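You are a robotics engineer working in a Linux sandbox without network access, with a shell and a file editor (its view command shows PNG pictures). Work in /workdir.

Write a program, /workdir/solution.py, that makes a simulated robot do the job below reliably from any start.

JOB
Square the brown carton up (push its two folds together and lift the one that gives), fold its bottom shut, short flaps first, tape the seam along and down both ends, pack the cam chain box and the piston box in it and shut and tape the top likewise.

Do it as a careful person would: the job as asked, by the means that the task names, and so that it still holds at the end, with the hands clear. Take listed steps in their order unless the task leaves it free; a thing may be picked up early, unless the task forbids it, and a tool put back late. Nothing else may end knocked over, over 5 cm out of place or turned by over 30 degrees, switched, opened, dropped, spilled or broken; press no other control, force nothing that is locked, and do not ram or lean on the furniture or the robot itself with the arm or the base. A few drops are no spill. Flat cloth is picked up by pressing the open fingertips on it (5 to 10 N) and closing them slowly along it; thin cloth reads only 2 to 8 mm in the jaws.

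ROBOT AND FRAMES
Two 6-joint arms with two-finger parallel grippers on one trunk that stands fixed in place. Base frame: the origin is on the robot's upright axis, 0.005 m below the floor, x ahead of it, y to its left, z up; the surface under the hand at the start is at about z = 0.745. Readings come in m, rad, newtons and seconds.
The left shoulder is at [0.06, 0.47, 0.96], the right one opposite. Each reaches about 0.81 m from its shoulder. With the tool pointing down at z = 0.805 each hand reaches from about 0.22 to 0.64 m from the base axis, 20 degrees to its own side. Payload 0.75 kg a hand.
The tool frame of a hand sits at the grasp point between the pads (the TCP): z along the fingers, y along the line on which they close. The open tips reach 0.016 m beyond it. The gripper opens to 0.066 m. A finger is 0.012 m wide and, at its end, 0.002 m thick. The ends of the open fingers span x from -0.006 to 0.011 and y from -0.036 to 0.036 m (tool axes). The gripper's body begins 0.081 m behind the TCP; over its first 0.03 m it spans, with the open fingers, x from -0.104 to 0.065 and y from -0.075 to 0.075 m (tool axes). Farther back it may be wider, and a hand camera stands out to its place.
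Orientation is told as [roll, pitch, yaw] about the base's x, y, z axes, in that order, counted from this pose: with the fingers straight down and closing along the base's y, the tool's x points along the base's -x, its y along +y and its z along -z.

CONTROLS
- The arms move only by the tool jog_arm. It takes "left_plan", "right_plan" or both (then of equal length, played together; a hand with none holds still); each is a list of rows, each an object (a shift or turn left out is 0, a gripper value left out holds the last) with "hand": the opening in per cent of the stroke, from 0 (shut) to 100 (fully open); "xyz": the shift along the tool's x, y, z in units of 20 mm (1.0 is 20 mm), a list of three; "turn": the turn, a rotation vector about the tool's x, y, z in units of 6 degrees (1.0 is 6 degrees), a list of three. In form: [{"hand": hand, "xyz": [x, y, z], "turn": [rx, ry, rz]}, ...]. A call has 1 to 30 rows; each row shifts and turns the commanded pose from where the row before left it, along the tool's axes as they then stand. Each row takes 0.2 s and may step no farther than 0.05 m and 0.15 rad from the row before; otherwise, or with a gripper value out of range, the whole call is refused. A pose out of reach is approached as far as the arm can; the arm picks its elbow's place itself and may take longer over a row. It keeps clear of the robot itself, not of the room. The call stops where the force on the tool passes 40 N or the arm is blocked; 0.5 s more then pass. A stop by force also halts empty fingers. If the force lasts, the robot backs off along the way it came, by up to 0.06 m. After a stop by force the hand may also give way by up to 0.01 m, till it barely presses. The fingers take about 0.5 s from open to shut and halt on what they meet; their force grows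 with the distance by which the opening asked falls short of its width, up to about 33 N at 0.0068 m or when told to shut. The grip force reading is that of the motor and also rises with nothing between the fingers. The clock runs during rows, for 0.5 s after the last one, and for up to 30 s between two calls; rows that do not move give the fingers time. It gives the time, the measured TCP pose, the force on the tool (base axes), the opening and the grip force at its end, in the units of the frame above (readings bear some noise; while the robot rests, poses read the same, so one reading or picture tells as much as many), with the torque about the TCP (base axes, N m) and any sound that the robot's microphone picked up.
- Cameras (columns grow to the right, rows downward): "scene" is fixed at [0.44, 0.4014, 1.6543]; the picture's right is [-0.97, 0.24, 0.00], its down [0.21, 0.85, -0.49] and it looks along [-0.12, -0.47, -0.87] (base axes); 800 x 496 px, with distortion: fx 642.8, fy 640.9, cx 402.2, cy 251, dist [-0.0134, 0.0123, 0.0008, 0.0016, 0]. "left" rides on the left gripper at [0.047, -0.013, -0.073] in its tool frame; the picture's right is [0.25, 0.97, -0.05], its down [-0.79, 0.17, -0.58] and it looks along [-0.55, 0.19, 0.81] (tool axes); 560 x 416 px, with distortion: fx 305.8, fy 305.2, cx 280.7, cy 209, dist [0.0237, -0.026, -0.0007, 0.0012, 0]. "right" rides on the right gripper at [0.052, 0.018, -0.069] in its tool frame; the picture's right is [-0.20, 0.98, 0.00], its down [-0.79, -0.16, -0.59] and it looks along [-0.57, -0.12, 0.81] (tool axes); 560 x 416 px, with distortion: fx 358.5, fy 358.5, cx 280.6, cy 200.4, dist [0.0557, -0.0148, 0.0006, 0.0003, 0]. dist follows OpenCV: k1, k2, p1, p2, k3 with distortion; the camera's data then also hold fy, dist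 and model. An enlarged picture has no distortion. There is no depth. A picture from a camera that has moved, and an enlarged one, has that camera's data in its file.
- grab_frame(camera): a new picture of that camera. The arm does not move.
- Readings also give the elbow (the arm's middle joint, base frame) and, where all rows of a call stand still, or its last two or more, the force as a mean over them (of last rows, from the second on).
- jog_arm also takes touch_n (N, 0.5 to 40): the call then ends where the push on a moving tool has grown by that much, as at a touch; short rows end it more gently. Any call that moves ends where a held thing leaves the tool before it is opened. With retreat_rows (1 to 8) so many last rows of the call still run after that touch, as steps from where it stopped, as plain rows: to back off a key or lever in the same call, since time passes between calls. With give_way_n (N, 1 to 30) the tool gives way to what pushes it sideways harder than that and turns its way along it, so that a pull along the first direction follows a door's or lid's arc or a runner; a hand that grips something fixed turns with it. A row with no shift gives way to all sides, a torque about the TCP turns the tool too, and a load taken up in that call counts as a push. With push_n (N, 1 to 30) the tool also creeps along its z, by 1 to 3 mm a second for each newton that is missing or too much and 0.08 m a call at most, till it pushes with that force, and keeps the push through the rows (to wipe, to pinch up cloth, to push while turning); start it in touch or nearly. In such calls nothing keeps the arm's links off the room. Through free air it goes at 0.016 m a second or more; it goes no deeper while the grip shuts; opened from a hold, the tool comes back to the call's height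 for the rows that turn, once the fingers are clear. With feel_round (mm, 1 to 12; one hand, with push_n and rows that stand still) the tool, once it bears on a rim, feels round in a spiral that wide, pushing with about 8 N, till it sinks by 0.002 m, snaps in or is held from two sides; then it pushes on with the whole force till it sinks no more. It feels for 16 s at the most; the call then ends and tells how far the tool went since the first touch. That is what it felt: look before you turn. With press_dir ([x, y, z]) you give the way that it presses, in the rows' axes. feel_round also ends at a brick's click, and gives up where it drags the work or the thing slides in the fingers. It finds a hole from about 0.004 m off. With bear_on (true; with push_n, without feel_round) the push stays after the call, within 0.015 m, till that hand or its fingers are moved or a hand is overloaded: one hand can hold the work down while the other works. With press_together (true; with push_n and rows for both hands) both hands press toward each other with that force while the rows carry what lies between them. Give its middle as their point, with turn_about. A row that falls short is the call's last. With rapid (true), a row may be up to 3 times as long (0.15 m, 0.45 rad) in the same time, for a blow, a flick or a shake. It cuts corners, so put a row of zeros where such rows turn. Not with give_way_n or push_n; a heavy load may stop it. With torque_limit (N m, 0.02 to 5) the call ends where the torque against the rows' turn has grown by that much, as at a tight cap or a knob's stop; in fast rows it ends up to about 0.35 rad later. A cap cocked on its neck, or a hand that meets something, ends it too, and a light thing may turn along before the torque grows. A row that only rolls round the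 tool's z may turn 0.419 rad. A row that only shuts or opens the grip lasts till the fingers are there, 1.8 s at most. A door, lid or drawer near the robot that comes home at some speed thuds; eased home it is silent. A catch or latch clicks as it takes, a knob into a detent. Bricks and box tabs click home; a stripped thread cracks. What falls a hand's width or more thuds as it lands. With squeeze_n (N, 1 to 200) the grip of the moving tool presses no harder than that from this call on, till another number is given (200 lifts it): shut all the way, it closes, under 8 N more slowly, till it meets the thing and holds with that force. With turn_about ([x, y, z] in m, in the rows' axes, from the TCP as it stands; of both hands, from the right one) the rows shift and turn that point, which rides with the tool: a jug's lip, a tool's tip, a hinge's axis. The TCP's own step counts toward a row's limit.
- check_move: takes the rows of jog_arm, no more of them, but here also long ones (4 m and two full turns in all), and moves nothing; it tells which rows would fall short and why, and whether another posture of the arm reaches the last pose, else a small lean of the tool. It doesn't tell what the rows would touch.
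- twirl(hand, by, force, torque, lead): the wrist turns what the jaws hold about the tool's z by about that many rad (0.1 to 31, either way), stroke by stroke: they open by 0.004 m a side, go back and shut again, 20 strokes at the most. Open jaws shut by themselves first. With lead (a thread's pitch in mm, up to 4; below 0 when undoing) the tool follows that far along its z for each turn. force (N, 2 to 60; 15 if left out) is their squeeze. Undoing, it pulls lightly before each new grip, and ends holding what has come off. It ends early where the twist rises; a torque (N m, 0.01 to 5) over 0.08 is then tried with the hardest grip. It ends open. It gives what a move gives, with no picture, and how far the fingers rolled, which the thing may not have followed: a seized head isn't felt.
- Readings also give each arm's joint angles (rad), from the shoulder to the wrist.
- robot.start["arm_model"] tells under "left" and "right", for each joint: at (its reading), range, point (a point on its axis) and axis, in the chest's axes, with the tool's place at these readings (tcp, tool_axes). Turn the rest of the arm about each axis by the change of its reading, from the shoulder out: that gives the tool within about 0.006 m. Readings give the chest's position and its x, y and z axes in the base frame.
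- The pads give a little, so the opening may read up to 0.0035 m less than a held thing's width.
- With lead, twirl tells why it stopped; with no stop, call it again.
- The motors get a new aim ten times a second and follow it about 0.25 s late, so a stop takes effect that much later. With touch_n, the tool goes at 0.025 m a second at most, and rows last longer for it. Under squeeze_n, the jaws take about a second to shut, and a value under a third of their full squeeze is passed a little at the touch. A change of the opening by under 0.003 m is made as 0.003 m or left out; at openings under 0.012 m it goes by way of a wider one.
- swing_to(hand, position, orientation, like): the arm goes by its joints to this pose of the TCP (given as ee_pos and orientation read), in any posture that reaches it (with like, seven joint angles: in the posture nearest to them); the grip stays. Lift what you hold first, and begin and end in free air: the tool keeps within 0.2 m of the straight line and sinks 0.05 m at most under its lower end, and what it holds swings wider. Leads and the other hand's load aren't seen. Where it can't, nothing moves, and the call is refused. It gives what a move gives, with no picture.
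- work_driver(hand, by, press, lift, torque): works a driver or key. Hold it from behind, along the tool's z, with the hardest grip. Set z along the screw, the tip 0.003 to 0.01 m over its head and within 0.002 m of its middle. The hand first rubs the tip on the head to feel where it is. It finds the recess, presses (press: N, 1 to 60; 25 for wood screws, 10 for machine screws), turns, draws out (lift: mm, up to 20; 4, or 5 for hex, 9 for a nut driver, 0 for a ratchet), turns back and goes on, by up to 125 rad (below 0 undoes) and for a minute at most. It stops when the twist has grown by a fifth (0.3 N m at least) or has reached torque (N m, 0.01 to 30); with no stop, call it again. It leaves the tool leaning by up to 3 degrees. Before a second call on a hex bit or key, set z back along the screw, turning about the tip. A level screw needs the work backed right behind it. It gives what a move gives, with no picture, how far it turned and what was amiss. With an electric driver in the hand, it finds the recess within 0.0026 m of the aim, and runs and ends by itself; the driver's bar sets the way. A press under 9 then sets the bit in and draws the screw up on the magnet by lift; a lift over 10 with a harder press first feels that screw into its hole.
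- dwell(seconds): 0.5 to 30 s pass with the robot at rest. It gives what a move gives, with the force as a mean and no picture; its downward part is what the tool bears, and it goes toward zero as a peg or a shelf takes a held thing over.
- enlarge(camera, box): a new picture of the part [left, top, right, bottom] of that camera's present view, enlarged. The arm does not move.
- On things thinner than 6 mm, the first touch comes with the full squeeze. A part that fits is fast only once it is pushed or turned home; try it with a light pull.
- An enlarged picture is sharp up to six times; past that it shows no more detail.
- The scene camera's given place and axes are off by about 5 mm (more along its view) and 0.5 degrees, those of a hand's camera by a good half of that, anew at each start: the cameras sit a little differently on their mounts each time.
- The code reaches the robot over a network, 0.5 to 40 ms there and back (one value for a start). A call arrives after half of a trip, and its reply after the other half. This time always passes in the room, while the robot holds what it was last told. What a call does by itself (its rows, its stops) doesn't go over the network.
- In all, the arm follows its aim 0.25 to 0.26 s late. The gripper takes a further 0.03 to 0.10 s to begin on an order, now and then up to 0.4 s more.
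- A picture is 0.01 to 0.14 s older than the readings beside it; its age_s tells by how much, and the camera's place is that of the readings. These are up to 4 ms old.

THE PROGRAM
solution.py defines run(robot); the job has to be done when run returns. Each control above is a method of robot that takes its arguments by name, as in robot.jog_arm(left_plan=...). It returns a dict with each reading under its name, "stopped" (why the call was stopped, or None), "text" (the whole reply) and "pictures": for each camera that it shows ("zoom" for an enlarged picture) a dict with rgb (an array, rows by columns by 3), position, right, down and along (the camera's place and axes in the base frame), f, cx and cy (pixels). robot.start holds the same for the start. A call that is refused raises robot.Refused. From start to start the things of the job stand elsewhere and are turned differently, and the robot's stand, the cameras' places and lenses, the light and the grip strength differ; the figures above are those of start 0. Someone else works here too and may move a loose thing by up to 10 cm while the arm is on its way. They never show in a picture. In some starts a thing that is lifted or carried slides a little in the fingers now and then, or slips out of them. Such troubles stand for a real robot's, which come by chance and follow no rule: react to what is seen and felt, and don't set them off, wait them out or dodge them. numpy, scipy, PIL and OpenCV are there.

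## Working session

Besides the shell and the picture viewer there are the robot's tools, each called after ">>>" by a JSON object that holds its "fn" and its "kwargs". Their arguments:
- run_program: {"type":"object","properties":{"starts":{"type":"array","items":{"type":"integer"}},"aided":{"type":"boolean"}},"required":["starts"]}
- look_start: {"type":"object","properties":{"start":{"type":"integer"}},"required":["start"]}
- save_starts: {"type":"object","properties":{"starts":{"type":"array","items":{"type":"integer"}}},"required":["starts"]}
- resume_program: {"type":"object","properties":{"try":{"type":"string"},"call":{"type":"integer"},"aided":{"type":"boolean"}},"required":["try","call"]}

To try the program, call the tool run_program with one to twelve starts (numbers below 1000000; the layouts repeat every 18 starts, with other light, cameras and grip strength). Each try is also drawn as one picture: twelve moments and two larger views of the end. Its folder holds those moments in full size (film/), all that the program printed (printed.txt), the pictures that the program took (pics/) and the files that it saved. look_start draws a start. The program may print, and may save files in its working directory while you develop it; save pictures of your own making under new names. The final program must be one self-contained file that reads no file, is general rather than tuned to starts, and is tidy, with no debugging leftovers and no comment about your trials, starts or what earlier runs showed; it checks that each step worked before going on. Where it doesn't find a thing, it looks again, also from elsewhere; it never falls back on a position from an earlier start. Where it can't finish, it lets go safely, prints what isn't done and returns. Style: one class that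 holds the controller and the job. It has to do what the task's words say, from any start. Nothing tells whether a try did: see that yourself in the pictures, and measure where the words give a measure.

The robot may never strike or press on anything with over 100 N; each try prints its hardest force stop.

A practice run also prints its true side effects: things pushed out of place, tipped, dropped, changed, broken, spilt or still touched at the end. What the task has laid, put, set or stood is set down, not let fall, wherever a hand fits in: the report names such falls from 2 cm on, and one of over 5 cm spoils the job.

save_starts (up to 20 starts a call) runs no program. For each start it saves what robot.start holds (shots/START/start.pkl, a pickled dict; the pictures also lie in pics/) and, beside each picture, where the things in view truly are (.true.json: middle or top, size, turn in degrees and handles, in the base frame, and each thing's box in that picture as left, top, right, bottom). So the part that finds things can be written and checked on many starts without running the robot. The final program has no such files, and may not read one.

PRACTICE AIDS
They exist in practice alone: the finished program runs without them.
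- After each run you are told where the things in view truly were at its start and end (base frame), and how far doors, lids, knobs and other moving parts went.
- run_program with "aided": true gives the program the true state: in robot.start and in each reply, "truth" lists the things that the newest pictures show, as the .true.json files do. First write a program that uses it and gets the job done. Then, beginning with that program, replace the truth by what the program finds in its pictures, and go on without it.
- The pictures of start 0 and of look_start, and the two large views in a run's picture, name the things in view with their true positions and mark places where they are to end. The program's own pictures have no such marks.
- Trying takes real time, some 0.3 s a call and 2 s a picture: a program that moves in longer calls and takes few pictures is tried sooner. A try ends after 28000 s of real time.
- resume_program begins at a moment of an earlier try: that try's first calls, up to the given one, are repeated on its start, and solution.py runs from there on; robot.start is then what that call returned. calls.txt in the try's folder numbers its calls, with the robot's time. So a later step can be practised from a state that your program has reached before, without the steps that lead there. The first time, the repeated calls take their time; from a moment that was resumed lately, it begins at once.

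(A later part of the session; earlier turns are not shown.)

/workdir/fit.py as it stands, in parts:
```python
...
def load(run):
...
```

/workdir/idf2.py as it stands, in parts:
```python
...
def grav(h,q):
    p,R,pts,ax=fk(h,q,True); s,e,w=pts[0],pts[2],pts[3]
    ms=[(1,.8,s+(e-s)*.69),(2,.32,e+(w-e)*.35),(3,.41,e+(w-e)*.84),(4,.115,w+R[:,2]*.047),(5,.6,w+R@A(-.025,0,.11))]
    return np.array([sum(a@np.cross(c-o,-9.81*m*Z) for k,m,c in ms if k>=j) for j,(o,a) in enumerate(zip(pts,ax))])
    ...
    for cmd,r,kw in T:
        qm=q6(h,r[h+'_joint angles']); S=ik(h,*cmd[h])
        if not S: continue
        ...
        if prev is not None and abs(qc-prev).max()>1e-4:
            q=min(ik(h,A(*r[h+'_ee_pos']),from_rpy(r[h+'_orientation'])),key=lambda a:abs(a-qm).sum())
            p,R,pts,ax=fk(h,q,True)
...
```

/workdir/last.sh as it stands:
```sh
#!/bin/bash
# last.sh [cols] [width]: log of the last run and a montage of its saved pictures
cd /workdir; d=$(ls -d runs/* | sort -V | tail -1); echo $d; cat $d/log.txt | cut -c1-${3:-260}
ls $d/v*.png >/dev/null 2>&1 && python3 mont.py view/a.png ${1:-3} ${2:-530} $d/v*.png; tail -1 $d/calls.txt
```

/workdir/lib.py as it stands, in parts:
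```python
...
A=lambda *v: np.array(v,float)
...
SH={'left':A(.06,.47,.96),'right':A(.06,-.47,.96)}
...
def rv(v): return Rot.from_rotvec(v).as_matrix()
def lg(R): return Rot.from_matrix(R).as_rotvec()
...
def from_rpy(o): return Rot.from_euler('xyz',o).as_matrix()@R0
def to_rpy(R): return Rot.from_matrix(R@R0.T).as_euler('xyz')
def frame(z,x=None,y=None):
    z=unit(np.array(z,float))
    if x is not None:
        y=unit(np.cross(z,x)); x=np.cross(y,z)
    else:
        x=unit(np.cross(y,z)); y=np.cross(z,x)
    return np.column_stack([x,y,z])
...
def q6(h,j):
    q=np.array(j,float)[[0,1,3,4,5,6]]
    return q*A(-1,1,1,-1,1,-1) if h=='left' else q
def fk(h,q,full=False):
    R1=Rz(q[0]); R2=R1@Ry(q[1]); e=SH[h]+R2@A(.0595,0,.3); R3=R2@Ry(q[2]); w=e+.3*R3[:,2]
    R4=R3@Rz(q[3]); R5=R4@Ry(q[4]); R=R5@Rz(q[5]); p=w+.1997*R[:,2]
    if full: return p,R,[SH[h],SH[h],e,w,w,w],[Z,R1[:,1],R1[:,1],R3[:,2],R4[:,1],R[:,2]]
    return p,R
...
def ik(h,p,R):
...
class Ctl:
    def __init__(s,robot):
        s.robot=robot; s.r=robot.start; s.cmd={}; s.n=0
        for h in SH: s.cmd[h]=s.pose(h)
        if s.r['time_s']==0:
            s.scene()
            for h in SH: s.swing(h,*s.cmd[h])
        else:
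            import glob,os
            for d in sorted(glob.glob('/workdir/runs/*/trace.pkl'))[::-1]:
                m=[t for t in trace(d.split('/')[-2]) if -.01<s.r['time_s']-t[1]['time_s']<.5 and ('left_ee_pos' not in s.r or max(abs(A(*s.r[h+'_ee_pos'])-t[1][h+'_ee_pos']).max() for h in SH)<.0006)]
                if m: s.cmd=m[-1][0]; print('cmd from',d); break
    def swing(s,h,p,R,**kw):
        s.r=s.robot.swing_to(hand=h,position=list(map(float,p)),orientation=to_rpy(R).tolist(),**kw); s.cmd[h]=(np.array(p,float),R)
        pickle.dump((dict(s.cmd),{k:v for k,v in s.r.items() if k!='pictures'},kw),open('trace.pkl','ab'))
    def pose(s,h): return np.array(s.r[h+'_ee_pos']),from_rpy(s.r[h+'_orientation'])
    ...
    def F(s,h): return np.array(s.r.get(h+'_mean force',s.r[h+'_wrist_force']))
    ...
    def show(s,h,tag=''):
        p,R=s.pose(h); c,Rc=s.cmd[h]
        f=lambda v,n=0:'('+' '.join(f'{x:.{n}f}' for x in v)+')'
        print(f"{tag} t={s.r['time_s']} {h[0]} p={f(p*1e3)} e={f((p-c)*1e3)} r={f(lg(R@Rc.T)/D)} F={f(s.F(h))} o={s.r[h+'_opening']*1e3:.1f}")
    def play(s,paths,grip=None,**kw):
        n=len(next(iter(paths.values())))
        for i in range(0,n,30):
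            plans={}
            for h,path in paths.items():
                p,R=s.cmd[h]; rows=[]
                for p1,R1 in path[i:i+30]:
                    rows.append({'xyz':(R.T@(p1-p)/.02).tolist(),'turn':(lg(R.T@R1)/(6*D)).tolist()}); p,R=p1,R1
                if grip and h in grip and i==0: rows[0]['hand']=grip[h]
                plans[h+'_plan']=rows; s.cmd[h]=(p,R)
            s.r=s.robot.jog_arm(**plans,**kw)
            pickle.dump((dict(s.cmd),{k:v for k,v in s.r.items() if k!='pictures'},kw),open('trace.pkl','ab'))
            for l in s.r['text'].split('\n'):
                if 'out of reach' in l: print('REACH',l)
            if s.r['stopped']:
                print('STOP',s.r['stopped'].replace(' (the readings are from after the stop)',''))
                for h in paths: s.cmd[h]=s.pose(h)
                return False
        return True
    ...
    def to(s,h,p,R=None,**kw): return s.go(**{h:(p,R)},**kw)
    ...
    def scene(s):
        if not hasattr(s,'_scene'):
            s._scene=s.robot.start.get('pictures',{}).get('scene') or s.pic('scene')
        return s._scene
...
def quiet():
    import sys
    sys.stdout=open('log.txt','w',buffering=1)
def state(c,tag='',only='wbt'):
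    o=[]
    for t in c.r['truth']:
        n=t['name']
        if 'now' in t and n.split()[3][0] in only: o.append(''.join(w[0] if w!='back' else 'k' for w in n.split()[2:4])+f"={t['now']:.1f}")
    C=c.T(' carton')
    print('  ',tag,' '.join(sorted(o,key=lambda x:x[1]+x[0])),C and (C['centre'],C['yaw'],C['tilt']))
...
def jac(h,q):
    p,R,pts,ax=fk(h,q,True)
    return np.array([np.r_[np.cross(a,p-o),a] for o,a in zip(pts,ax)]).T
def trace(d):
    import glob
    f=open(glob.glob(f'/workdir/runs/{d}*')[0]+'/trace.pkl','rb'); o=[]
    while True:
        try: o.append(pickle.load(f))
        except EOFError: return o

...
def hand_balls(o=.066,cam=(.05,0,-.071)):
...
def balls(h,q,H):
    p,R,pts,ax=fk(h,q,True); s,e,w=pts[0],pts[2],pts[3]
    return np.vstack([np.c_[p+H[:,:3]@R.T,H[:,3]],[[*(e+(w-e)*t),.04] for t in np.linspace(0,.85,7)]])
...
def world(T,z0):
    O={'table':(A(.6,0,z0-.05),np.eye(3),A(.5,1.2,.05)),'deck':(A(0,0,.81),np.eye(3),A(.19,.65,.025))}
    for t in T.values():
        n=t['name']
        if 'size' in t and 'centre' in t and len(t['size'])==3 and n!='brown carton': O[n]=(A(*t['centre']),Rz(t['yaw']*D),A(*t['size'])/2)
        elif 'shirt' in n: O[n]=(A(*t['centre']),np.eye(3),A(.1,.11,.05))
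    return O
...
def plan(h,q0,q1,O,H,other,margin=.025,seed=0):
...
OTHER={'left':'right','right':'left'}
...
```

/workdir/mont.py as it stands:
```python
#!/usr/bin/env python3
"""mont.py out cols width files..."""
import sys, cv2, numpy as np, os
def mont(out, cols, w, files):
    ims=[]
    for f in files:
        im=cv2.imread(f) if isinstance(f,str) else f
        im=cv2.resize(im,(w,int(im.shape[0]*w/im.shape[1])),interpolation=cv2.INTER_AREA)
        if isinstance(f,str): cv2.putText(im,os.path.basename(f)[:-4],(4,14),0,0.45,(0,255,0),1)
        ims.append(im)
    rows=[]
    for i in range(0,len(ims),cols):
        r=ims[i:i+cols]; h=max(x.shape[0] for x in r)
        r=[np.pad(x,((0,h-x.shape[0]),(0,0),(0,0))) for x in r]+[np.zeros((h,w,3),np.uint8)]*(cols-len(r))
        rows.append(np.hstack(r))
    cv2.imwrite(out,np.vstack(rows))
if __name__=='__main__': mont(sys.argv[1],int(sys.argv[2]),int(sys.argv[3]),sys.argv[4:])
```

```bash
cd /workdir; cat > ctl.py <<'EOF'
"""Dev controller in true (calibrated) space with friction and sag feed-forward."""
from lib import *
from idf2 import grav
import glob,os
FRIC=A(3.5,17,8.8,5,5.2,5)*1e-3; SAG=A(0,3.3,1.9,10,6.5,10)*1e-3; KJ=A(123,135,200,30,68,25)
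OFF={14:{'left':A(5.8,0,-3.2,-5.1,-4.7,-14.7),'right':A(17.4,.1,-4.9,-52.5,-4.4,-25.4)},
     5:{'left':A(17.7,-5.8,-.6,-39.5,7.2,-33.8),'right':A(10.6,-4.4,-5.6,-32.6,14.3,-3.1)},
     12:{'left':A(-10,19,-4,27.3,8.8,-34.9),'right':A(16.4,15.4,-.3,-60.1,14.5,-13.2)}}
fm=lambda v,n=0:'('+' '.join(f'{x:.{n}f}' for x in v)+')'
class Stop(Exception): pass
class C2(Ctl):
    KEEP=('cmd','goal','sgn','bias','off','TT','mem','load')
    def __init__(s,robot):
        s.robot=robot; s.r=robot.start; s.n=0
        s.start=int(os.getcwd().split('start')[-1])
        if s.r['time_s']==0:
            s.off={h:OFF.get(s.start,{h:np.zeros(6)})[h]*1e-3 for h in SH}; s.TT={}; s.mem={}; s.load={h:None for h in SH}
            s.cmd={h:s.read(h) for h in SH}; s.goal={h:s.q(h) for h in SH}; s.sgn={h:np.zeros(6) for h in SH}; s.bias={h:np.zeros(6) for h in SH}
            s.took(s.r); s.scene()
            for h in SH: s.swing(h,s.goal[h])
        else:
            for d in sorted(glob.glob(f'/workdir/runs/*start{s.start}/tr2.pkl'))[::-1]:
                m=[t for t in tr2(d) if abs(s.r['time_s']-t[1]['time_s'])<.06 and ('left_ee_pos' not in s.r or max(abs(A(*s.r[h+'_ee_pos'])-t[1][h+'_ee_pos']).max() for h in SH)<.0006)]
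                if m: s.__dict__.update(m[-1][0]); s.r=m[-1][1]; print('state from',d); break
            else: raise RuntimeError('no state')
    def took(s,r):
        s.r=r
        for t in r.get('truth',[]): s.TT[t['name']]=dict(t,time=r['time_s'])
        s.save()
    def save(s): pickle.dump(({k:getattr(s,k) for k in s.KEEP},{k:v for k,v in s.r.items() if k!='pictures'}),open('tr2.pkl','ab'))
    def T(s,name):
        for n,t in s.TT.items():
            if n.endswith(name): return t
    def read(s,h): return np.array(s.r[h+'_ee_pos']),from_rpy(s.r[h+'_orientation'])
    def q(s,h):
        q=q6(h,s.r[h+'_joint angles']); p,R=s.read(h); p0,Rq=fk(h,q); J=jac(h,q)
        return q+np.linalg.solve(J.T@J+1e-3*np.eye(6),J.T@np.r_[p-p0,lg(R@Rq.T)])+s.off[h]
    def pose(s,h): return fk(h,s.q(h))
    def aim(s,h): return fk(h,s.goal[h])
    def order(s,h,q):
        """The pose to command so that the joints truly come to q."""
        s.sgn[h]=np.clip(s.sgn[h]+(q-s.goal[h])/.001,-1,1); s.goal[h]=q
        c=q-s.off[h]-SAG*grav(h,q)+FRIC*s.sgn[h]+s.bias[h]
        if s.load[h]:
            m,o=s.load[h]; f=-9.81*m*Z; c=c-jac(h,q).T@np.r_[f,np.cross(fk(h,q)[1]@o,f)]/KJ
        return c
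    def swing(s,h,q):
        c=s.order(h,q); p,R=fk(h,c); j=c*A(-1,1,1,-1,1,-1) if h=='left' else c
        r=s.robot.swing_to(hand=h,position=p.tolist(),orientation=to_rpy(R).tolist(),like=np.insert(j,2,0).tolist()); s.cmd[h]=(p,R); s.took(r)
    def ext(s,h):
        """Outside force on the tool, judged by how far the joints lag."""
        q=s.q(h); J=jac(h,q)[:3]; w=1/A(.25,.45,.55,.15,.2,.15)
        return np.linalg.lstsq(J.T*w[:,None],KJ*(q-s.goal[h])*w,rcond=None)[0]
    def show(s,h,tag=''):
        p,R=s.pose(h); c,Rc=s.aim(h)
        print(f"{tag} t={s.r['time_s']} {h[0]} p={fm(p*1e3)} e={fm((p-c)*1e3)} r={fm(lg(R@Rc.T)/D)} X={fm(s.ext(h))} F={fm(s.F(h))} o={s.r[h+'_opening']*1e3:.1f}")
    def play(s,Q,grip=None,**kw):
        """Q: per hand a list of true joint vectors, equally long."""
        n=len(next(iter(Q.values()))); rows={h:[] for h in Q}; states=[]
        for i in range(n):
            tg={h:fk(h,s.order(h,Q[h][i])) for h in Q}
            k=max(int(max(np.linalg.norm(tg[h][0]-s.cmd[h][0])/.048,np.linalg.norm(lg(s.cmd[h][1].T@tg[h][1]))/.145))+1 for h in Q)
            for j in range(k,0,-1):
                for h in Q:
                    p,R=s.cmd[h]; d=(tg[h][0]-p)/j; w=lg(R.T@tg[h][1])/j
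                    rows[h].append({'xyz':(R.T@d/.02).tolist(),'turn':(w/(6*D)).tolist()}); s.cmd[h]=(p+d,R@rv(w))
                states.append(dict(s.cmd))
        for h in grip or {}: rows[h][0]['hand']=grip[h]
        for i in range(0,len(states),30):
            s.cmd=dict(states[min(i+29,len(states)-1)])
            s.took(s.robot.jog_arm(**{h+'_plan':rows[h][i:i+30] for h in Q},**kw))
            for l in s.r['text'].split('\n'):
                if 'out of reach' in l or 'ound' in l or 'heard' in l: print('NOTE',l)
            if s.r['stopped']:
                print('STOP',s.r['stopped'].replace(' (the readings are from after the stop)',''))
                for h in Q: s.cmd[h]=s.read(h); s.goal[h]=s.q(h); s.sgn[h]*=0
                s.save(); return False
        return True
    def solve(s,h,p,R,near):
        S=ik(h,p,R)
        if not S: raise Stop(f'unreachable {h} {p}')
        q=min(S,key=lambda q:abs(q-near).max())
        if abs(q-near).max()>.8: raise Stop(f'wrist flips {h} {p} {near} {q}')
        return q
    def go(s,step=.02,turn=.1,grip=None,left=None,right=None,**kw):
        W={h:(w if isinstance(w,list) else [w]) for h,w in (('left',left),('right',right)) if w is not None}
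        cur={h:s.aim(h) for h in W}; Q={h:[s.goal[h]] for h in W}
        for k in range(len(next(iter(W.values())))):
            tg={h:(np.array(W[h][k][0],float),cur[h][1] if W[h][k][1] is None else W[h][k][1]) for h in W}
            n=max(1,*[int(np.ceil(max(np.linalg.norm(tg[h][0]-cur[h][0])/step,np.linalg.norm(lg(tg[h][1]@cur[h][1].T))/turn)-1e-6)) for h in W])
            for h in W:
                w=lg(tg[h][1]@cur[h][1].T)
                for t in np.arange(1,n+1)/n: Q[h].append(s.solve(h,cur[h][0]+(tg[h][0]-cur[h][0])*t,rv(w*t)@cur[h][1],Q[h][-1]))
            cur=tg
        return s.play({h:Q[h][1:] for h in Q},grip,**kw)
    def by(s,h,d,**kw): return s.to(h,s.aim(h)[0]+np.array(d,float),**kw)
    def settle(s,*hs,tol=.001):
        for i in range(3):
            H=[h for h in hs if np.linalg.norm(s.pose(h)[0]-s.aim(h)[0])>tol]
            if not H: break
            for h in H:
                e=s.goal[h]-s.q(h); m=abs(e)>A(.001,.0012,.0015,.003,.003,.006); s.bias[h]=s.bias[h]+e*m; s.sgn[h]=np.where(m,np.sign(e),s.sgn[h])
            s.play({h:[s.goal[h]] for h in H})
    def grip(s,h,v,n=2,**kw): s.took(s.robot.jog_arm(**{h+'_plan':[{'hand':v}]+[{}]*n},**kw))
    def wait(s,t=.5): s.took(s.robot.dwell(seconds=t))
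    def mark(s,tag):
        s.wait(); print('MARK',tag,s.r['time_s'])
    def travel(s,h,p,R,O,extra=None,margin=.025,pick=None,grip=None):
        S=ik(h,np.array(p,float),R)
        if not S: raise Stop(f'unreachable {h} {p}')
        q=s.goal[h]; q1=min(S,key=pick or (lambda a:abs(a[3:]).sum()*.3+abs(a-q).sum())); o=OTHER[h]; s.bias[h]=np.zeros(6)
        H=hand_balls(s.r[h+'_opening']); Q=[]
        if extra is not None: H=np.vstack([extra,H])
        for w in plan(h,q,q1,O,H,balls(o,s.q(o),hand_balls(s.r[o+'_opening'])),margin):
            n=int(abs(w-q).max()/1.0)+1
            for t in np.arange(1,n+1)/n: s.swing(h,q+(w-q)*t)
            q=w
        if grip is not None: s.grip(h,grip)
    def state(s,tag='',only='wbt'):
        o=[]
        for n,t in s.TT.items():
            if 'now' in t and 'carton' in n and n.split()[3][0] in only: o.append(''.join(w[0] if w!='back' else 'k' for w in n.split()[2:4])+f"={t['now']:.1f}"+'?'*(t['time']<s.r['time_s']-.01))
        C=s.T(' carton')
        print('  ',tag,' '.join(sorted(o,key=lambda x:x[1]+x[0])),C and (C['centre'],C['yaw'],C['tilt']))
def tr2(d):
    f=open(d if d.endswith('pkl') else glob.glob(f'/workdir/runs/{d}*')[0]+'/tr2.pkl','rb'); o=[]
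    while True:
        try: o.append(pickle.load(f))
        except EOFError: return o
EOF
cat runs/014_start14/solution.py 2>/dev/null | head -70; ls runs/014_start14; head -20 runs/014_start14/calls.txt
```

```text
import sys; sys.path.insert(0,'/workdir')
from lib import *
def run(robot):
    quiet()
    c=Ctl(robot); S=c.scene()
    C=c.T(' carton'); u=Rz(C['yaw']*D)@X; v=np.cross(Z,u)
    for th in range(9):
        ok=c.by('right',-.005*u+(.006*Z if th in (1,2,3) else 0),step=.003); c.show('left');c.show('right',str(th)); state(c,'','w')
        if th==3: c.pic('left','push',box=[180,100,360,220]);c.pic('right','push',box=[160,60,460,260])
        if not ok or c.T('left wall')['now']>5: break
calls.txt
film
film.png
log.txt
pics
printed.txt
solution.py
trace.pkl
v00_push.pkl
v00_push.png
v01_push.pkl
v01_push.png
1 0.8 s swing_to
2 1.5 s swing_to
3 4.0 s jog_arm
4 7.5 s jog_arm
5 9.8 s jog_arm
6 11.3 s jog_arm
7 12.7 s jog_arm
8 13.8 s jog_arm
9 14.9 s jog_arm
10 16.1 s jog_arm
11 17.2 s jog_arm
12 17.2 s enlarge
13 17.2 s enlarge
14 18.4 s jog_arm
15 19.5 s jog_arm
16 20.7 s jog_arm
17 21.4 s jog_arm
18 22.1 s jog_arm
19 22.9 s jog_arm
20 22.9 s grab_frame
```

```bash
cd /workdir; cat > solution.py <<'EOF'
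import sys; sys.path.insert(0,'/workdir')
from ctl import *
def run(robot):
    quiet()
    c=C2(robot); z0=c.T('box')['foot_top_z'][0]; O=lambda:world(c.TT,z0)
    h='left'
    for n,to in (('chain box',A(.27,.40)),('piston box',A(.40,.40))):
        t=c.T(n); p=A(*t['centre']); a=(t['yaw']+135)%180-135; R=Rz(a*D)@R0; p[2]=z0+.022
        c.travel(h,p+.09*Z,R,O()); c.show(h,'over'); c.to(h,p+.05*Z); c.show(h); c.settle(h); c.show(h,'settled'); c.to(h,p); c.show(h)
        c.grip(h,0,5,squeeze_n=10); print(c.r['text']); c.by(h,.08*Z); c.show(h)
        c.go(left=[(A(*to,p[2]+.08),Rz(-90*D)@R0),(A(*to,p[2]),None)]); c.show(h); c.grip(h,100); c.by(h,.1*Z); print(c.T(n))
    C=c.T(' carton'); u=Rz(C['yaw']*D)@X; v=np.cross(Z,u); o=A(*C['centre']); o[2]=z0
    P={'left':o-.105*u,'right':o+.2*u}
    for h in SH:
        c.travel(h,P[h]+.08*Z,frame(-Z+(.3*u if h=='left' else 0),x=-v),O()); c.grip(h,0,squeeze_n=200); c.to(h,P[h]+.035*Z); c.show(h); c.settle(h); c.show(h)
    for z in (.027,.024,.021,.018):
        c.go(**{h:(P[h]+z*Z,None) for h in SH}); c.show('left'); c.show('right'); c.state('','w')
    c.mark('drag')
    for i in range(3):
        c.go(**{h:(c.aim(h)[0]+A(-.01,.05,0),None) for h in SH},step=.01); c.show('left'); c.show('right'); c.state('','w')
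    c.go(**{h:(c.aim(h)[0]+.1*Z,None) for h in SH}); c.state()
    c.pic('scene','s'); c.mark('end')
EOF
```

```text
(no output)
```

>>> {"fn": "run_program", "kwargs": {"starts": [14], "aided": true}}

```text
start 14: the program ran to its end; ended at 66 s after 52 calls; force stops 0; side effects: none; picture: runs/016_start14/film.png
truly, at the start (base frame, m): brown carton middle [0.39, -0.14, 0.749], turned -87.0 degrees; cam chain box middle [0.37, 0.198, 0.761], turned -102.0 degrees; brown carton inside top [0.346, -0.142, 0.836], turned -87.0 degrees; piston box middle [0.479, 0.224, 0.773], turned -32.0 degrees; brown carton left wall middle [0.389, -0.105, 0.756], turned to 2.0 degrees (shut 90.0, open 0.0); brown carton left bottom flap middle [0.299, -0.109, 0.756], turned to 0.0 degrees (shut 90.0, open 0.0); brown carton front bottom flap middle [0.297, -0.145, 0.749], turned to 0.0 degrees (shut 90.0, open 0.0); brown carton left top flap middle [0.479, -0.101, 0.756], turned to 0.0 degrees (shut 90.0, open 0.0); brown carton front top flap middle [0.484, -0.136, 0.749], turned to 0.0 degrees (shut 90.0, open 0.0); brown carton back wall middle [0.398, -0.31, 0.759], turned to 178.0 degrees (shut 90.0, open 0.0); brown carton back bottom flap middle [0.305, -0.314, 0.759], turned to 0.0 degrees (shut 90.0, open 0.0); brown carton back top flap middle [0.492, -0.306, 0.759], turned to 0.0 degrees (shut 90.0, open 0.0); brown carton right wall middle [0.4, -0.345, 0.752], turned to 2.0 degrees (shut 90.0, open 0.0); brown carton right bottom flap middle [0.31, -0.349, 0.752], turned to -0.0 degrees (shut 90.0, open 0.0); brown carton right top flap middle [0.49, -0.341, 0.752], turned to -0.0 degrees (shut 90.0, open 0.0); red tape gun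 middle [0.438, -0.503, 0.776], turned -14.0 degrees
truly, at the end (base frame, m): brown carton middle [0.365, 0.009, 0.749], turned -88.0 degrees; cam chain box middle [0.267, 0.4, 0.761], turned -90.0 degrees; piston box middle [0.396, 0.398, 0.773], turned -90.0 degrees; brown carton back wall middle [0.372, -0.161, 0.759], turned to 178.0 degrees (shut 90.0, open 0.0); brown carton right wall middle [0.374, -0.196, 0.752], turned to 2.0 degrees (shut 90.0, open 0.0); brown carton left wall middle [0.364, 0.044, 0.756], turned to 2.0 degrees (shut 90.0, open 0.0); brown carton back bottom flap middle [0.279, -0.164, 0.759], turned to 0.0 degrees (shut 90.0, open 0.0); brown carton right bottom flap middle [0.284, -0.199, 0.752], turned to 0.0 degrees (shut 90.0, open 0.0); brown carton back top flap middle [0.466, -0.157, 0.759], turned to 0.0 degrees (shut 90.0, open 0.0); brown carton right top flap middle [0.464, -0.192, 0.752], turned to -0.0 degrees (shut 90.0, open 0.0); brown carton left bottom flap middle [0.274, 0.04, 0.756], turned to 0.0 degrees (shut 90.0, open 0.0); brown carton left top flap middle [0.454, 0.048, 0.756], turned to 0.0 degrees (shut 90.0, open 0.0); brown carton front top flap middle [0.459, 0.013, 0.749], turned to 0.0 degrees (shut 90.0, open 0.0); red tape gun middle [0.438, -0.503, 0.776], turned -14.0 degrees; carton leaflet middle [0.775, -0.204, 0.88], turned -101.0 degrees; blue towel tub middle [0.64, 0.424, 0.775], turned -94.0 degrees
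truly, parts that move: brown carton left wall turns from 90 (shut) to 0 (open) degrees: 2 at the start, 2 to 2 on the way, 2 at the end; brown carton left bottom flap turns from 90 (shut) to 0 (open) degrees: 0 at the start, 0 to 0 on the way, 0 at the end; brown carton front bottom flap turns from 90 (shut) to 0 (open) degrees: 0 at the start, 0 to 0 on the way, 0 at the end; brown carton left top flap turns from 90 (shut) to 0 (open) degrees: 0 at the start, 0 to 0 on the way, 0 at the end; brown carton front top flap turns from 90 (shut) to 0 (open) degrees: 0 at the start, 0 to 0 on the way, 0 at the end; brown carton back wall turns from 90 (shut) to 0 (open) degrees: 178 at the start, 178 to 178 on the way, 178 at the end; brown carton back bottom flap turns from 90 (shut) to 0 (open) degrees: 0 at the start, 0 to 0 on the way, 0 at the end; brown carton back top flap turns from 90 (shut) to 0 (open) degrees: 0 at the start, 0 to 0 on the way, 0 at the end
```

```bash
cd /workdir; ./last.sh 1 800
```

```text
runs/016_start14
over t=5.2 l p=(371 198 859) e=(1 0 -0) r=(0 -0 0) X=(1 -0 -1) F=(12 -12 -3) o=65.9
 t=6.1 l p=(370 200 819) e=(-0 2 0) r=(0 -0 -0) X=(-0 0 0) F=(4 -2 6) o=65.9
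settled t=8.4 l p=(372 197 822) e=(2 -1 3) r=(-0 -0 -0) X=(-0 1 2) F=(-3 1 -7) o=65.9
 t=9.5 l p=(372 199 770) e=(2 1 1) r=(0 -0 -0) X=(-0 1 1) F=(4 -4 5) o=65.9
time_s: 12.2
left_ee_pos: [0.3686, 0.2, 0.7675]
left_orientation: [-0.007, 0.009, -1.805]
left_wrist_force: [4.8, -4.7, 5.7]
left_mean force: [3.34, -3.19, 4.68]
left_ft_torque: [0.03, 0.23, 0.05]
left_opening: 0.0506
left_grip_force: 8.2
left_joint angles: [0.721, 0.545, 0.0, 1.841, -0.007, 0.764, -1.079]
left_elbow: [0.215, 0.3341, 1.186]
right_ee_pos: [0.3797, -0.1746, 0.9918]
right_orientation: [-0.009, 0.01, 0.002]
right_wrist_force: [-0.3, 0.2, -1.6]
right_mean force: [-0.63, 0.52, -0.99]
right_ft_torque: [-0.21, 0.04, -0.01]
right_opening: 0.0659
right_grip_force: 0.0
right_joint angles: [0.745, 0.283, 0.0, 1.422, 0.0, 1.45, 0.744]
right_elbow: [0.163, -0.374, 1.232]
left joints allow a turn about the tool's z of: [1.92, -4.014]
chest position: [-0.0001, 0.0001, 0.96]
chest axes: [[1.0, 0.0, 0.0001], [0.0, 1.0, 0.0], [-0.0001, 0.0, 1.0]]
 t=13.6 l p=(371 200 848) e=(1 2 -1) r=(0 0 -0) X=(0 2 -0) F=(-3 3 -11) o=50.6
 t=17.3 l p=(270 401 769) e=(-0 1 -0) r=(0 1 -0) X=(-1 2 2) F=(5 -1 4) o=50.6
{'name': 'cam chain box', 'centre': [0.267, 0.4, 0.761], 'size': [0.108, 0.051, 0.028], 'yaw': -90.0, 'tilt': 0, 'foot_top_z': [0.747, 0.775], 'time': 21.0}
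over t=23.7 l p=(478 224 860) e=(-1 0 1) r=(0 -0 -0) X=(-0 -0 1) F=(-16 10 -2) o=65.6
 t=24.6 l p=(479 223 821) e=(0 -1 2) r=(0 -0 -0) X=(-1 -0 1) F=(4 -2 4) o=65.6
settled t=26.8 l p=(480 223 820) e=(1 -1 1) r=(-0 -0 0) X=(1 -1 -0) F=(-2 1 -8) o=65.6
 t=27.9 l p=(480 224 770) e=(1 0 1) r=(-0 -0 1) X=(2 -1 -1) F=(4 -3 5) o=65.6
time_s: 30.7
left_ee_pos: [0.4771, 0.2247, 0.7673]
left_orientation: [0.002, 0.004, -0.572]
left_wrist_force: [-0.3, -0.1, 3.4]
left_mean force: [0.61, -0.53, 4.16]
left_ft_torque: [-0.05, 0.07, 0.01]
left_opening: 0.0525
left_grip_force: 8.6
left_joint angles: [0.532, 0.724, 0.0, 1.484, -0.002, 0.937, -0.038]
left_elbow: [0.27, 0.346, 1.1452]
right_ee_pos: [0.3798, -0.1748, 0.9918]
right_orientation: [-0.009, 0.01, 0.0]
right_wrist_force: [-1.0, 0.0, -0.2]
right_mean force: [-0.36, 0.24, -1.02]
right_ft_torque: [-0.23, 0.06, -0.03]
right_opening: 0.0659
right_grip_force: 0.1
right_joint angles: [0.745, 0.283, 0.0, 1.422, 0.0, 1.45, 0.744]
right_elbow: [0.163, -0.374, 1.232]
left joints allow a turn about the tool's z of: [2.967, -2.967]
chest position: [0.0, 0.0001, 0.96]
chest axes: [[1.0, 0.0, 0.0], [0.0, 1.0, 0.0], [0.0, 0.0, 1.0]]
 t=32.0 l p=(479 225 847) e=(-0 1 -2) r=(-0 0 1) X=(1 0 -1) F=(-2 3 -10) o=52.5
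 t=35.5 l p=(399 402 769) e=(-1 2 -0) r=(-0 -0 0) X=(0 1 -1) F=(4 0 4) o=52.5
{'name': 'piston box', 'centre': [0.396, 0.398, 0.773], 'size': [0.074, 0.053, 0.051], 'yaw': -90.0, 'tilt': 0, 'foot_top_z': [0.747, 0.798], 'time': 39.0}
 t=45.6 l p=(383 -37 785) e=(-1 -2 3) r=(-0 -0 -0) X=(-0 -1 1) F=(4 -4 5) o=0.0
 t=48.0 l p=(386 -34 781) e=(2 1 -1) r=(-0 -0 -0) X=(1 -0 -1) F=(-3 2 3) o=0.0
 t=52.0 r p=(400 -341 782) e=(-0 -1 -0) r=(0 0 -0) X=(1 -1 -1) F=(3 1 7) o=0.0
 t=54.2 r p=(402 -339 783) e=(1 1 1) r=(-0 -0 0) X=(0 0 1) F=(-12 -5 3) o=0.0
 t=55.0 l p=(387 -34 775) e=(2 2 1) r=(-0 -0 -0) X=(0 1 1) F=(4 -5 6) o=0.0
 t=55.0 r p=(403 -338 777) e=(2 1 3) r=(0 -1 1) X=(0 0 2) F=(4 0 10) o=0.0
    kw=178.0 lw=2.0 rw=2.0 ([0.39, -0.14, 0.751], -87.0, 1)
 t=55.7 l p=(387 -34 775) e=(2 1 4) r=(-0 -0 0) X=(-0 2 2) F=(4 -5 9) o=0.0
 t=55.7 r p=(403 -339 776) e=(3 1 5) r=(0 -1 1) X=(-1 -0 6) F=(6 -0 21) o=0.0
    kw=178.0 lw=2.0 rw=2.0 ([0.39, -0.14, 0.751], -87.0, 1)
 t=56.4 l p=(387 -34 775) e=(3 1 7) r=(-0 -0 0) X=(-1 3 4) F=(2 0 11) o=0.0
 t=56.4 r p=(403 -339 776) e=(3 1 8) r=(0 -1 1) X=(-3 -1 10) F=(-2 -2 24) o=0.0
    kw=178.0 lw=2.0 rw=2.0 ([0.39, -0.14, 0.751], -87.0, 1)
 t=57.2 l p=(388 -35 775) e=(3 0 10) r=(-1 -0 0) X=(-1 4 5) F=(1 -1 13) o=0.0
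 t=57.2 r p=(403 -339 776) e=(3 1 11) r=(0 -1 1) X=(-6 -2 14) F=(-9 -5 30) o=0.0
    kw=178.0 lw=2.0 rw=2.0 ([0.391, -0.14, 0.751], -87.0, 1)
MARK drag 58.2
 t=59.9 l p=(379 11 774) e=(4 -4 9) r=(-1 -1 0) X=(1 -1 2) F=(11 -17 0) o=0.0
 t=59.9 r p=(402 -293 777) e=(11 -3 12) r=(0 -2 0) X=(0 -5 11) F=(-8 -13 19) o=0.0
    kw=178.0 lw=2.0 rw=2.0 ([0.384, -0.095, 0.751], -86.0, 1)
 t=61.6 l p=(370 62 772) e=(5 -2 7) r=(-1 -1 0) X=(1 0 3) F=(11 -12 0) o=0.0
 t=61.6 r p=(392 -241 778) e=(11 -2 13) r=(1 -2 -0) X=(1 -5 11) F=(-8 -17 19) o=0.0
    kw=178.0 lw=2.0 rw=2.0 ([0.375, -0.043, 0.75], -86.0, 0)
 t=63.4 l p=(359 112 771) e=(4 -3 6) r=(-1 -1 0) X=(1 0 3) F=(10 -12 -1) o=0.0
 t=63.4 r p=(383 -191 779) e=(12 -2 14) r=(0 -2 0) X=(0 -6 11) F=(-6 -16 18) o=0.0
    kw=178.0 lw=2.0 rw=2.0 ([0.365, 0.007, 0.749], -86.0, 0)
    fb=0.0 kb=0.0 lb=0.0 rb=0.0 ft=0.0 kt=0.0 lt=0.0 rt=-0.0 kw=178.0 lw=2.0 rw=2.0 ([0.365, 0.009, 0.749], -88.0, 0)
MARK end 66.0
52 66.0 s dwell
```

```bash
cd /workdir
cat > solution.py <<'EOF'
import sys; sys.path.insert(0,'/workdir')
from ctl import *
TIP=A(.003,0,.016)
def run(robot):
    quiet()
    c=C2(robot); z0=c.T('box')['foot_top_z'][0]; O=lambda:world(c.TT,z0)
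    C=c.T(' carton'); u=Rz(C['yaw']*D)@X; v=np.cross(Z,u); o=A(*C['centre']); o[2]=z0
    t=45*D; sg={'left':1,'right':-1}
    R={h:frame(-Z*np.cos(t)+sg[h]*u*np.sin(t),x=-v) for h in SH}
    P={'left':o-.135*u,'right':o+.305*u}; P={h:P[h]-R[h]@TIP for h in SH}
    for h in SH: c.travel(h,P[h]+.06*Z,R[h],O())
    def tips(tag):
        for h in SH:
            p,Rr=c.pose(h); print(tag,h[0],fm((p+Rr@TIP-o)@np.c_[u,v,Z]*1e3,1),'X',fm(c.ext(h)@np.c_[u,v,Z]),'F',fm(c.F(h)@np.c_[u,v,Z]),end=' ')
        c.state('','w')
    for z in (.01,.002,0,-.002):
        c.go(**{h:(P[h]+z*Z,None) for h in SH}); tips(z)
    c.pic('scene','s',at=o+.09*u,size=.7); c.mark('push')
    c.go(**{h:(c.aim(h)[0]+sg[h]*u*.015,None) for h in SH},step=.004); tips('')
    for i in range(9):
        ok=c.go(**{h:(c.aim(h)[0]+sg[h]*u*.003,None) for h in SH},step=.003); tips(i)
        if not ok or c.T('left wall')['now']>4 or abs(c.ext('left')@u)>27: break
    c.pic('left','l');c.pic('right','r'); c.mark('pushed')
    for i in range(6):
        ok=c.by('right',.004*Z,step=.002); tips(i)
        if not ok: break
    c.pic('scene','s',at=o+.09*u,size=.7);c.pic('left','l');c.pic('right','r')
EOF
```

```text
(no output)
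```

>>> {"fn": "resume_program", "kwargs": {"try": "016_start14", "call": 52, "aided": true}}

```text
start 14: the program ran to its end; ended at 87 s after 28 calls; force stops 1, the hardest at 44 N; side effects: parts carton is still touched; parts carton right is still touched; picture: runs/017_start14/film.png
truly, at the start (base frame, m): brown carton middle [0.39, -0.14, 0.749], turned -87.0 degrees; cam chain box middle [0.37, 0.198, 0.761], turned -102.0 degrees; brown carton inside top [0.346, -0.142, 0.836], turned -87.0 degrees; piston box middle [0.479, 0.224, 0.773], turned -32.0 degrees; brown carton left wall middle [0.389, -0.105, 0.756], turned to 2.0 degrees (shut 90.0, open 0.0); brown carton left bottom flap middle [0.299, -0.109, 0.756], turned to 0.0 degrees (shut 90.0, open 0.0); brown carton front bottom flap middle [0.297, -0.145, 0.749], turned to 0.0 degrees (shut 90.0, open 0.0); brown carton left top flap middle [0.479, -0.101, 0.756], turned to 0.0 degrees (shut 90.0, open 0.0); brown carton front top flap middle [0.484, -0.136, 0.749], turned to 0.0 degrees (shut 90.0, open 0.0); brown carton back wall middle [0.398, -0.31, 0.759], turned to 178.0 degrees (shut 90.0, open 0.0); brown carton back bottom flap middle [0.305, -0.314, 0.759], turned to 0.0 degrees (shut 90.0, open 0.0); brown carton back top flap middle [0.492, -0.306, 0.759], turned to 0.0 degrees (shut 90.0, open 0.0); brown carton right wall middle [0.4, -0.345, 0.752], turned to 2.0 degrees (shut 90.0, open 0.0); brown carton right bottom flap middle [0.31, -0.349, 0.752], turned to -0.0 degrees (shut 90.0, open 0.0); brown carton right top flap middle [0.49, -0.341, 0.752], turned to -0.0 degrees (shut 90.0, open 0.0); red tape gun middle [0.438, -0.503, 0.776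], turned -14.0 degrees
truly, at the end (base frame, m): brown carton middle [0.368, 0.006, 0.757], turned -88.0 degrees; cam chain box middle [0.267, 0.4, 0.761], turned -90.0 degrees; brown carton inside top [0.323, 0.009, 0.843], turned -88.0 degrees; piston box middle [0.396, 0.398, 0.773], turned -90.0 degrees; brown carton right wall middle [0.376, -0.199, 0.773], turned to 2.0 degrees (shut 90.0, open 0.0); brown carton left wall middle [0.366, 0.041, 0.761], turned to 2.0 degrees (shut 90.0, open 0.0); brown carton left top flap middle [0.456, 0.045, 0.761], turned to 0.0 degrees (shut 90.0, open 0.0); brown carton right top flap middle [0.466, -0.195, 0.773], turned to -0.0 degrees (shut 90.0, open 0.0); brown carton back wall middle [0.375, -0.163, 0.777], turned to 178.0 degrees (shut 90.0, open 0.0); brown carton left bottom flap middle [0.276, 0.037, 0.761], turned to 0.0 degrees (shut 90.0, open 0.0); brown carton front top flap middle [0.461, 0.009, 0.757], turned to 0.0 degrees (shut 90.0, open 0.0); brown carton back top flap middle [0.469, -0.159, 0.777], turned to 0.0 degrees (shut 90.0, open 0.0); brown carton back bottom flap middle [0.281, -0.167, 0.777], turned to 0.0 degrees (shut 90.0, open 0.0); brown carton front bottom flap middle [0.274, 0.002, 0.757], turned to 0.0 degrees (shut 90.0, open 0.0); red tape gun middle [0.438, -0.503, 0.776], turned -14.0 degrees; blue towel tub middle [0.64, 0.424, 0.775], turned -94.0 degrees
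truly, parts that move: brown carton left wall turns from 90 (shut) to 0 (open) degrees: 2 at the start, 2 to 2 on the way, 2 at the end; brown carton left bottom flap turns from 90 (shut) to 0 (open) degrees: 0 at the start, 0 to 0 on the way, 0 at the end; brown carton front bottom flap turns from 90 (shut) to 0 (open) degrees: 0 at the start, 0 to 0 on the way, 0 at the end; brown carton left top flap turns from 90 (shut) to 0 (open) degrees: 0 at the start, 0 to 0 on the way, 0 at the end; brown carton front top flap turns from 90 (shut) to 0 (open) degrees: 0 at the start, 0 to 0 on the way, 0 at the end; brown carton back wall turns from 90 (shut) to 0 (open) degrees: 178 at the start, 178 to 178 on the way, 178 at the end; brown carton back bottom flap turns from 90 (shut) to 0 (open) degrees: 0 at the start, 0 to 0 on the way, 0 at the end; brown carton back top flap turns from 90 (shut) to 0 (open) degrees: 0 at the start, 0 to 0 on the way, 0 at the end
```

```bash
cd /workdir; ./last.sh 3 530
```

```text
runs/017_start14
state from /workdir/runs/016_start14/tr2.pkl
0.01 l (-136.0 1.1 10.2) X (-1 -0 0) F (-6 -10 7) 0.01 r (306.6 1.6 10.0) X (1 1 -0) F (0 -9 7)     kw=178.0 lw=2.0 rw=2.0 ([0.365, 0.009, 0.749], -88.0, 0)
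0.002 l (-136.2 1.3 2.7) X (-1 0 1) F (-6 -9 9) 0.002 r (306.3 1.8 2.8) X (1 0 1) F (2 -11 12)     kw=178.0 lw=2.0 rw=2.0 ([0.365, 0.009, 0.749], -88.0, 0)
0 l (-135.8 1.6 1.6) X (-2 -0 2) F (-7 -8 9) 0 r (306.4 1.9 2.7) X (2 -1 3) F (2 -16 17)     kw=178.0 lw=2.0 rw=2.0 ([0.365, 0.009, 0.749], -88.0, 0)
-0.002 l (-135.7 1.8 1.5) X (-3 -1 3) F (-10 -10 13) -0.002 r (306.4 2.0 2.5) X (3 -2 6) F (5 -15 22)     kw=178.0 lw=2.0 rw=2.0 ([0.365, 0.009, 0.749], -88.0, 0)
MARK push 75.9
 l (-125.2 6.2 1.2) X (-7 -0 6) F (-22 -9 17)  r (300.3 6.1 2.5) X (13 -3 11) F (22 -12 23)     kw=178.0 lw=2.0 rw=2.0? ([0.365, 0.009, 0.749], -88.0, 0)
0 l (-121.0 6.2 1.4) X (-6 0 5) F (-17 -6 14) 0 r (297.0 7.1 2.4) X (13 -2 10) F (20 -11 21)     kw=178.0 lw=2.0 rw=2.0? ([0.365, 0.008, 0.749], -88.0, 0)
1 l (-118.0 6.0 1.2) X (-6 -0 4) F (-19 -8 16) 1 r (293.4 7.2 2.5) X (12 -2 10) F (18 -9 18)     kw=178.0 lw=2.0 rw=2.0? ([0.365, 0.005, 0.749], -87.0, 0)
2 l (-117.5 7.7 1.0) X (-9 -0 6) F (-24 -12 16) 2 r (293.5 7.3 2.3) X (15 -3 12) F (26 -14 25)     kw=178.0 lw=2.0 rw=2.0? ([0.366, 0.005, 0.749], -88.0, 0)
STOP stopped in row 1 (right hand): the force on the tool passed its limit at 44 N; the commanded pose is now the measured one
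3 l (-117.8 9.4 1.4) X (0 0 0) F (0 2 1) 3 r (293.3 7.1 2.5) X (0 0 0) F (2 4 1)     kw=178.0 lw=2.0 rw=2.0? ([0.367, 0.005, 0.749], -88.0, 0)
MARK pushed 81.5
0 l (-117.9 9.5 1.5) X (-0 -0 0) F (-0 1 1) 0 r (293.4 9.8 10.3) X (1 0 2) F (1 10 -14)     kw=178.0 lw=2.0 rw=2.0 ([0.368, 0.005, 0.751], -87.0, 1)
1 l (-117.8 9.5 1.5) X (-0 -0 0) F (-1 1 1) 1 r (293.5 9.5 14.6) X (1 0 3) F (-0 10 -12)     kw=178.0 lw=2.0 rw=2.0 ([0.368, 0.005, 0.752], -87.0, 2)
2 l (-117.8 9.5 1.5) X (-0 -0 0) F (-1 -0 1) 2 r (293.5 10.0 18.3) X (1 0 2) F (-0 11 -13)     kw=178.0 lw=2.0 rw=2.0 ([0.368, 0.005, 0.753], -87.0, 2)
3 l (-117.8 9.5 1.5) X (-0 -0 0) F (-1 0 1) 3 r (293.4 10.2 22.3) X (1 1 2) F (0 9 -13)     kw=178.0 lw=2.0 rw=2.0 ([0.368, 0.005, 0.754], -87.0, 3)
4 l (-117.8 9.5 1.5) X (-0 -0 0) F (-2 1 1) 4 r (293.4 9.0 26.5) X (1 -0 3) F (-0 10 -12)     kw=178.0 lw=2.0 rw=2.0 ([0.368, 0.005, 0.756], -88.0, 3)
5 l (-117.8 9.5 1.5) X (-0 -0 0) F (-1 0 1) 5 r (293.3 9.4 30.5) X (0 0 2) F (-0 10 -12)     kw=178.0 lw=2.0 rw=2.0 ([0.368, 0.006, 0.757], -88.0, 4)
80 87.2 s grab_frame
```

View /workdir/view/a.png

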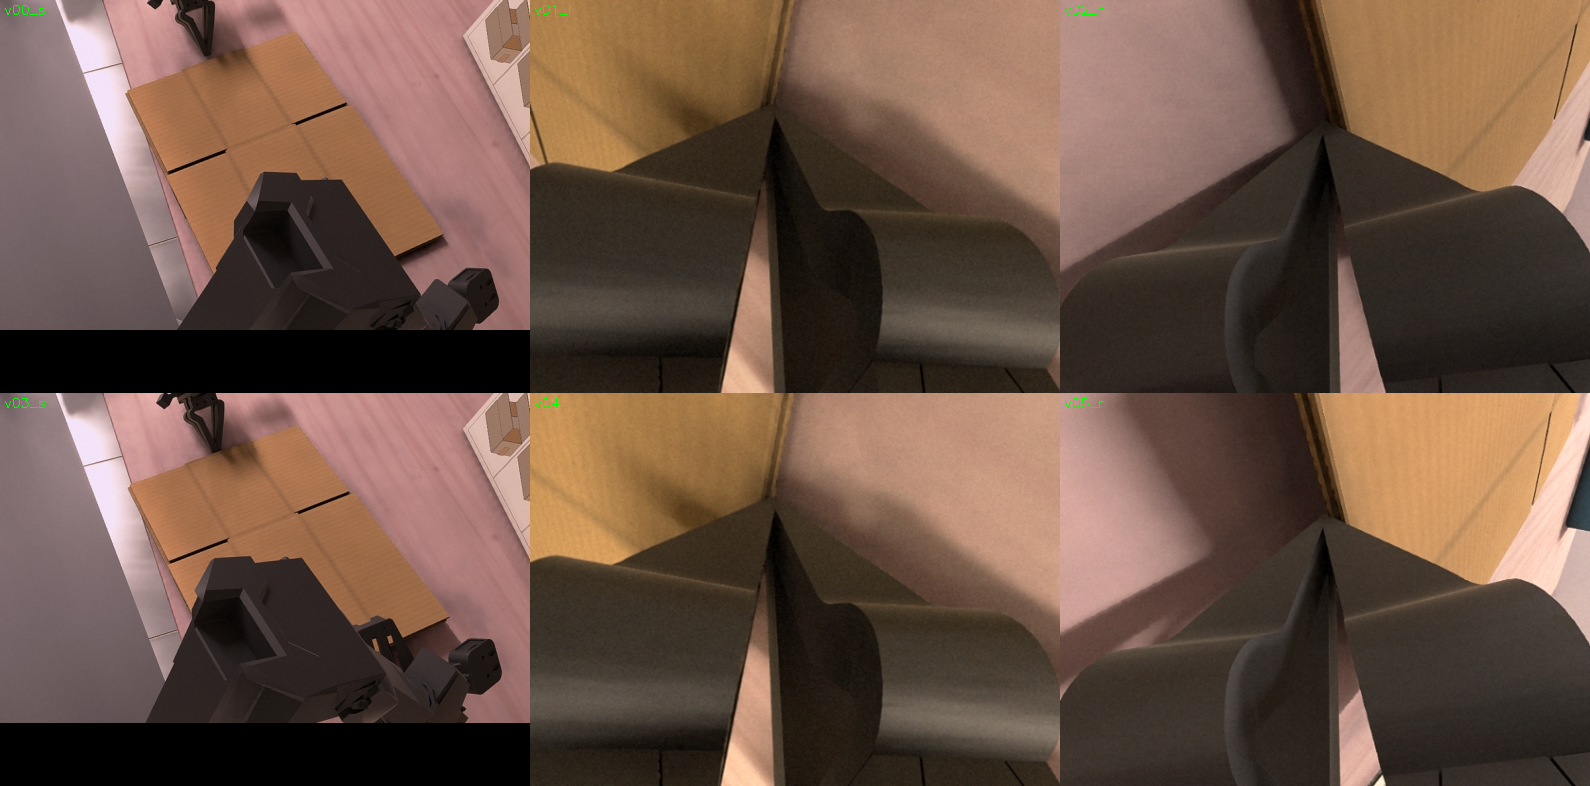

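```bash
cd /workdir; cat > solution.py <<'EOF'
import sys; sys.path.insert(0,'/workdir')
from ctl import *
TIP=A(.003,0,.016)
def run(robot):
    quiet()
    c=C2(robot); z0=c.T('box')['foot_top_z'][0]; O=lambda:world(c.TT,z0)
    C=c.T(' carton'); u=Rz(C['yaw']*D)@X; v=np.cross(Z,u); o=A(*C['centre']); o[2]=z0
    t=45*D; sg={'left':1,'right':-1}
    def tips(tag):
        for h in SH:
            p,Rr=c.pose(h); print(tag,h[0],fm((p+Rr@TIP-o)@np.c_[u,v,Z]*1e3,1),'X',fm(c.ext(h)@np.c_[u,v,Z]),'F',fm(c.F(h)@np.c_[u,v,Z]),end=' ')
        c.state('','w')
    for rep in range(4):
        for i in range(30):
            ok=c.go(left=(c.aim('left')[0]+u*.002,None),right=(c.aim('right')[0]-u*.002,None)); tips(i)
            if not ok or c.T('left wall')['now']>15 or max(np.linalg.norm(c.F(h)) for h in SH)>35: break
        c.pic('left','l',box=[180,50,340,170]);c.pic('right','r',box=[200,70,360,190])
        if c.T('left wall')['now']>5: break
        c.go(left=(c.pose('left')[0]+u*.002,None),right=(c.pose('right')[0]-u*.003,None))
        c.by('left',.012*Z)
    c.mark('e')
EOF
```

```text
(no output)
```

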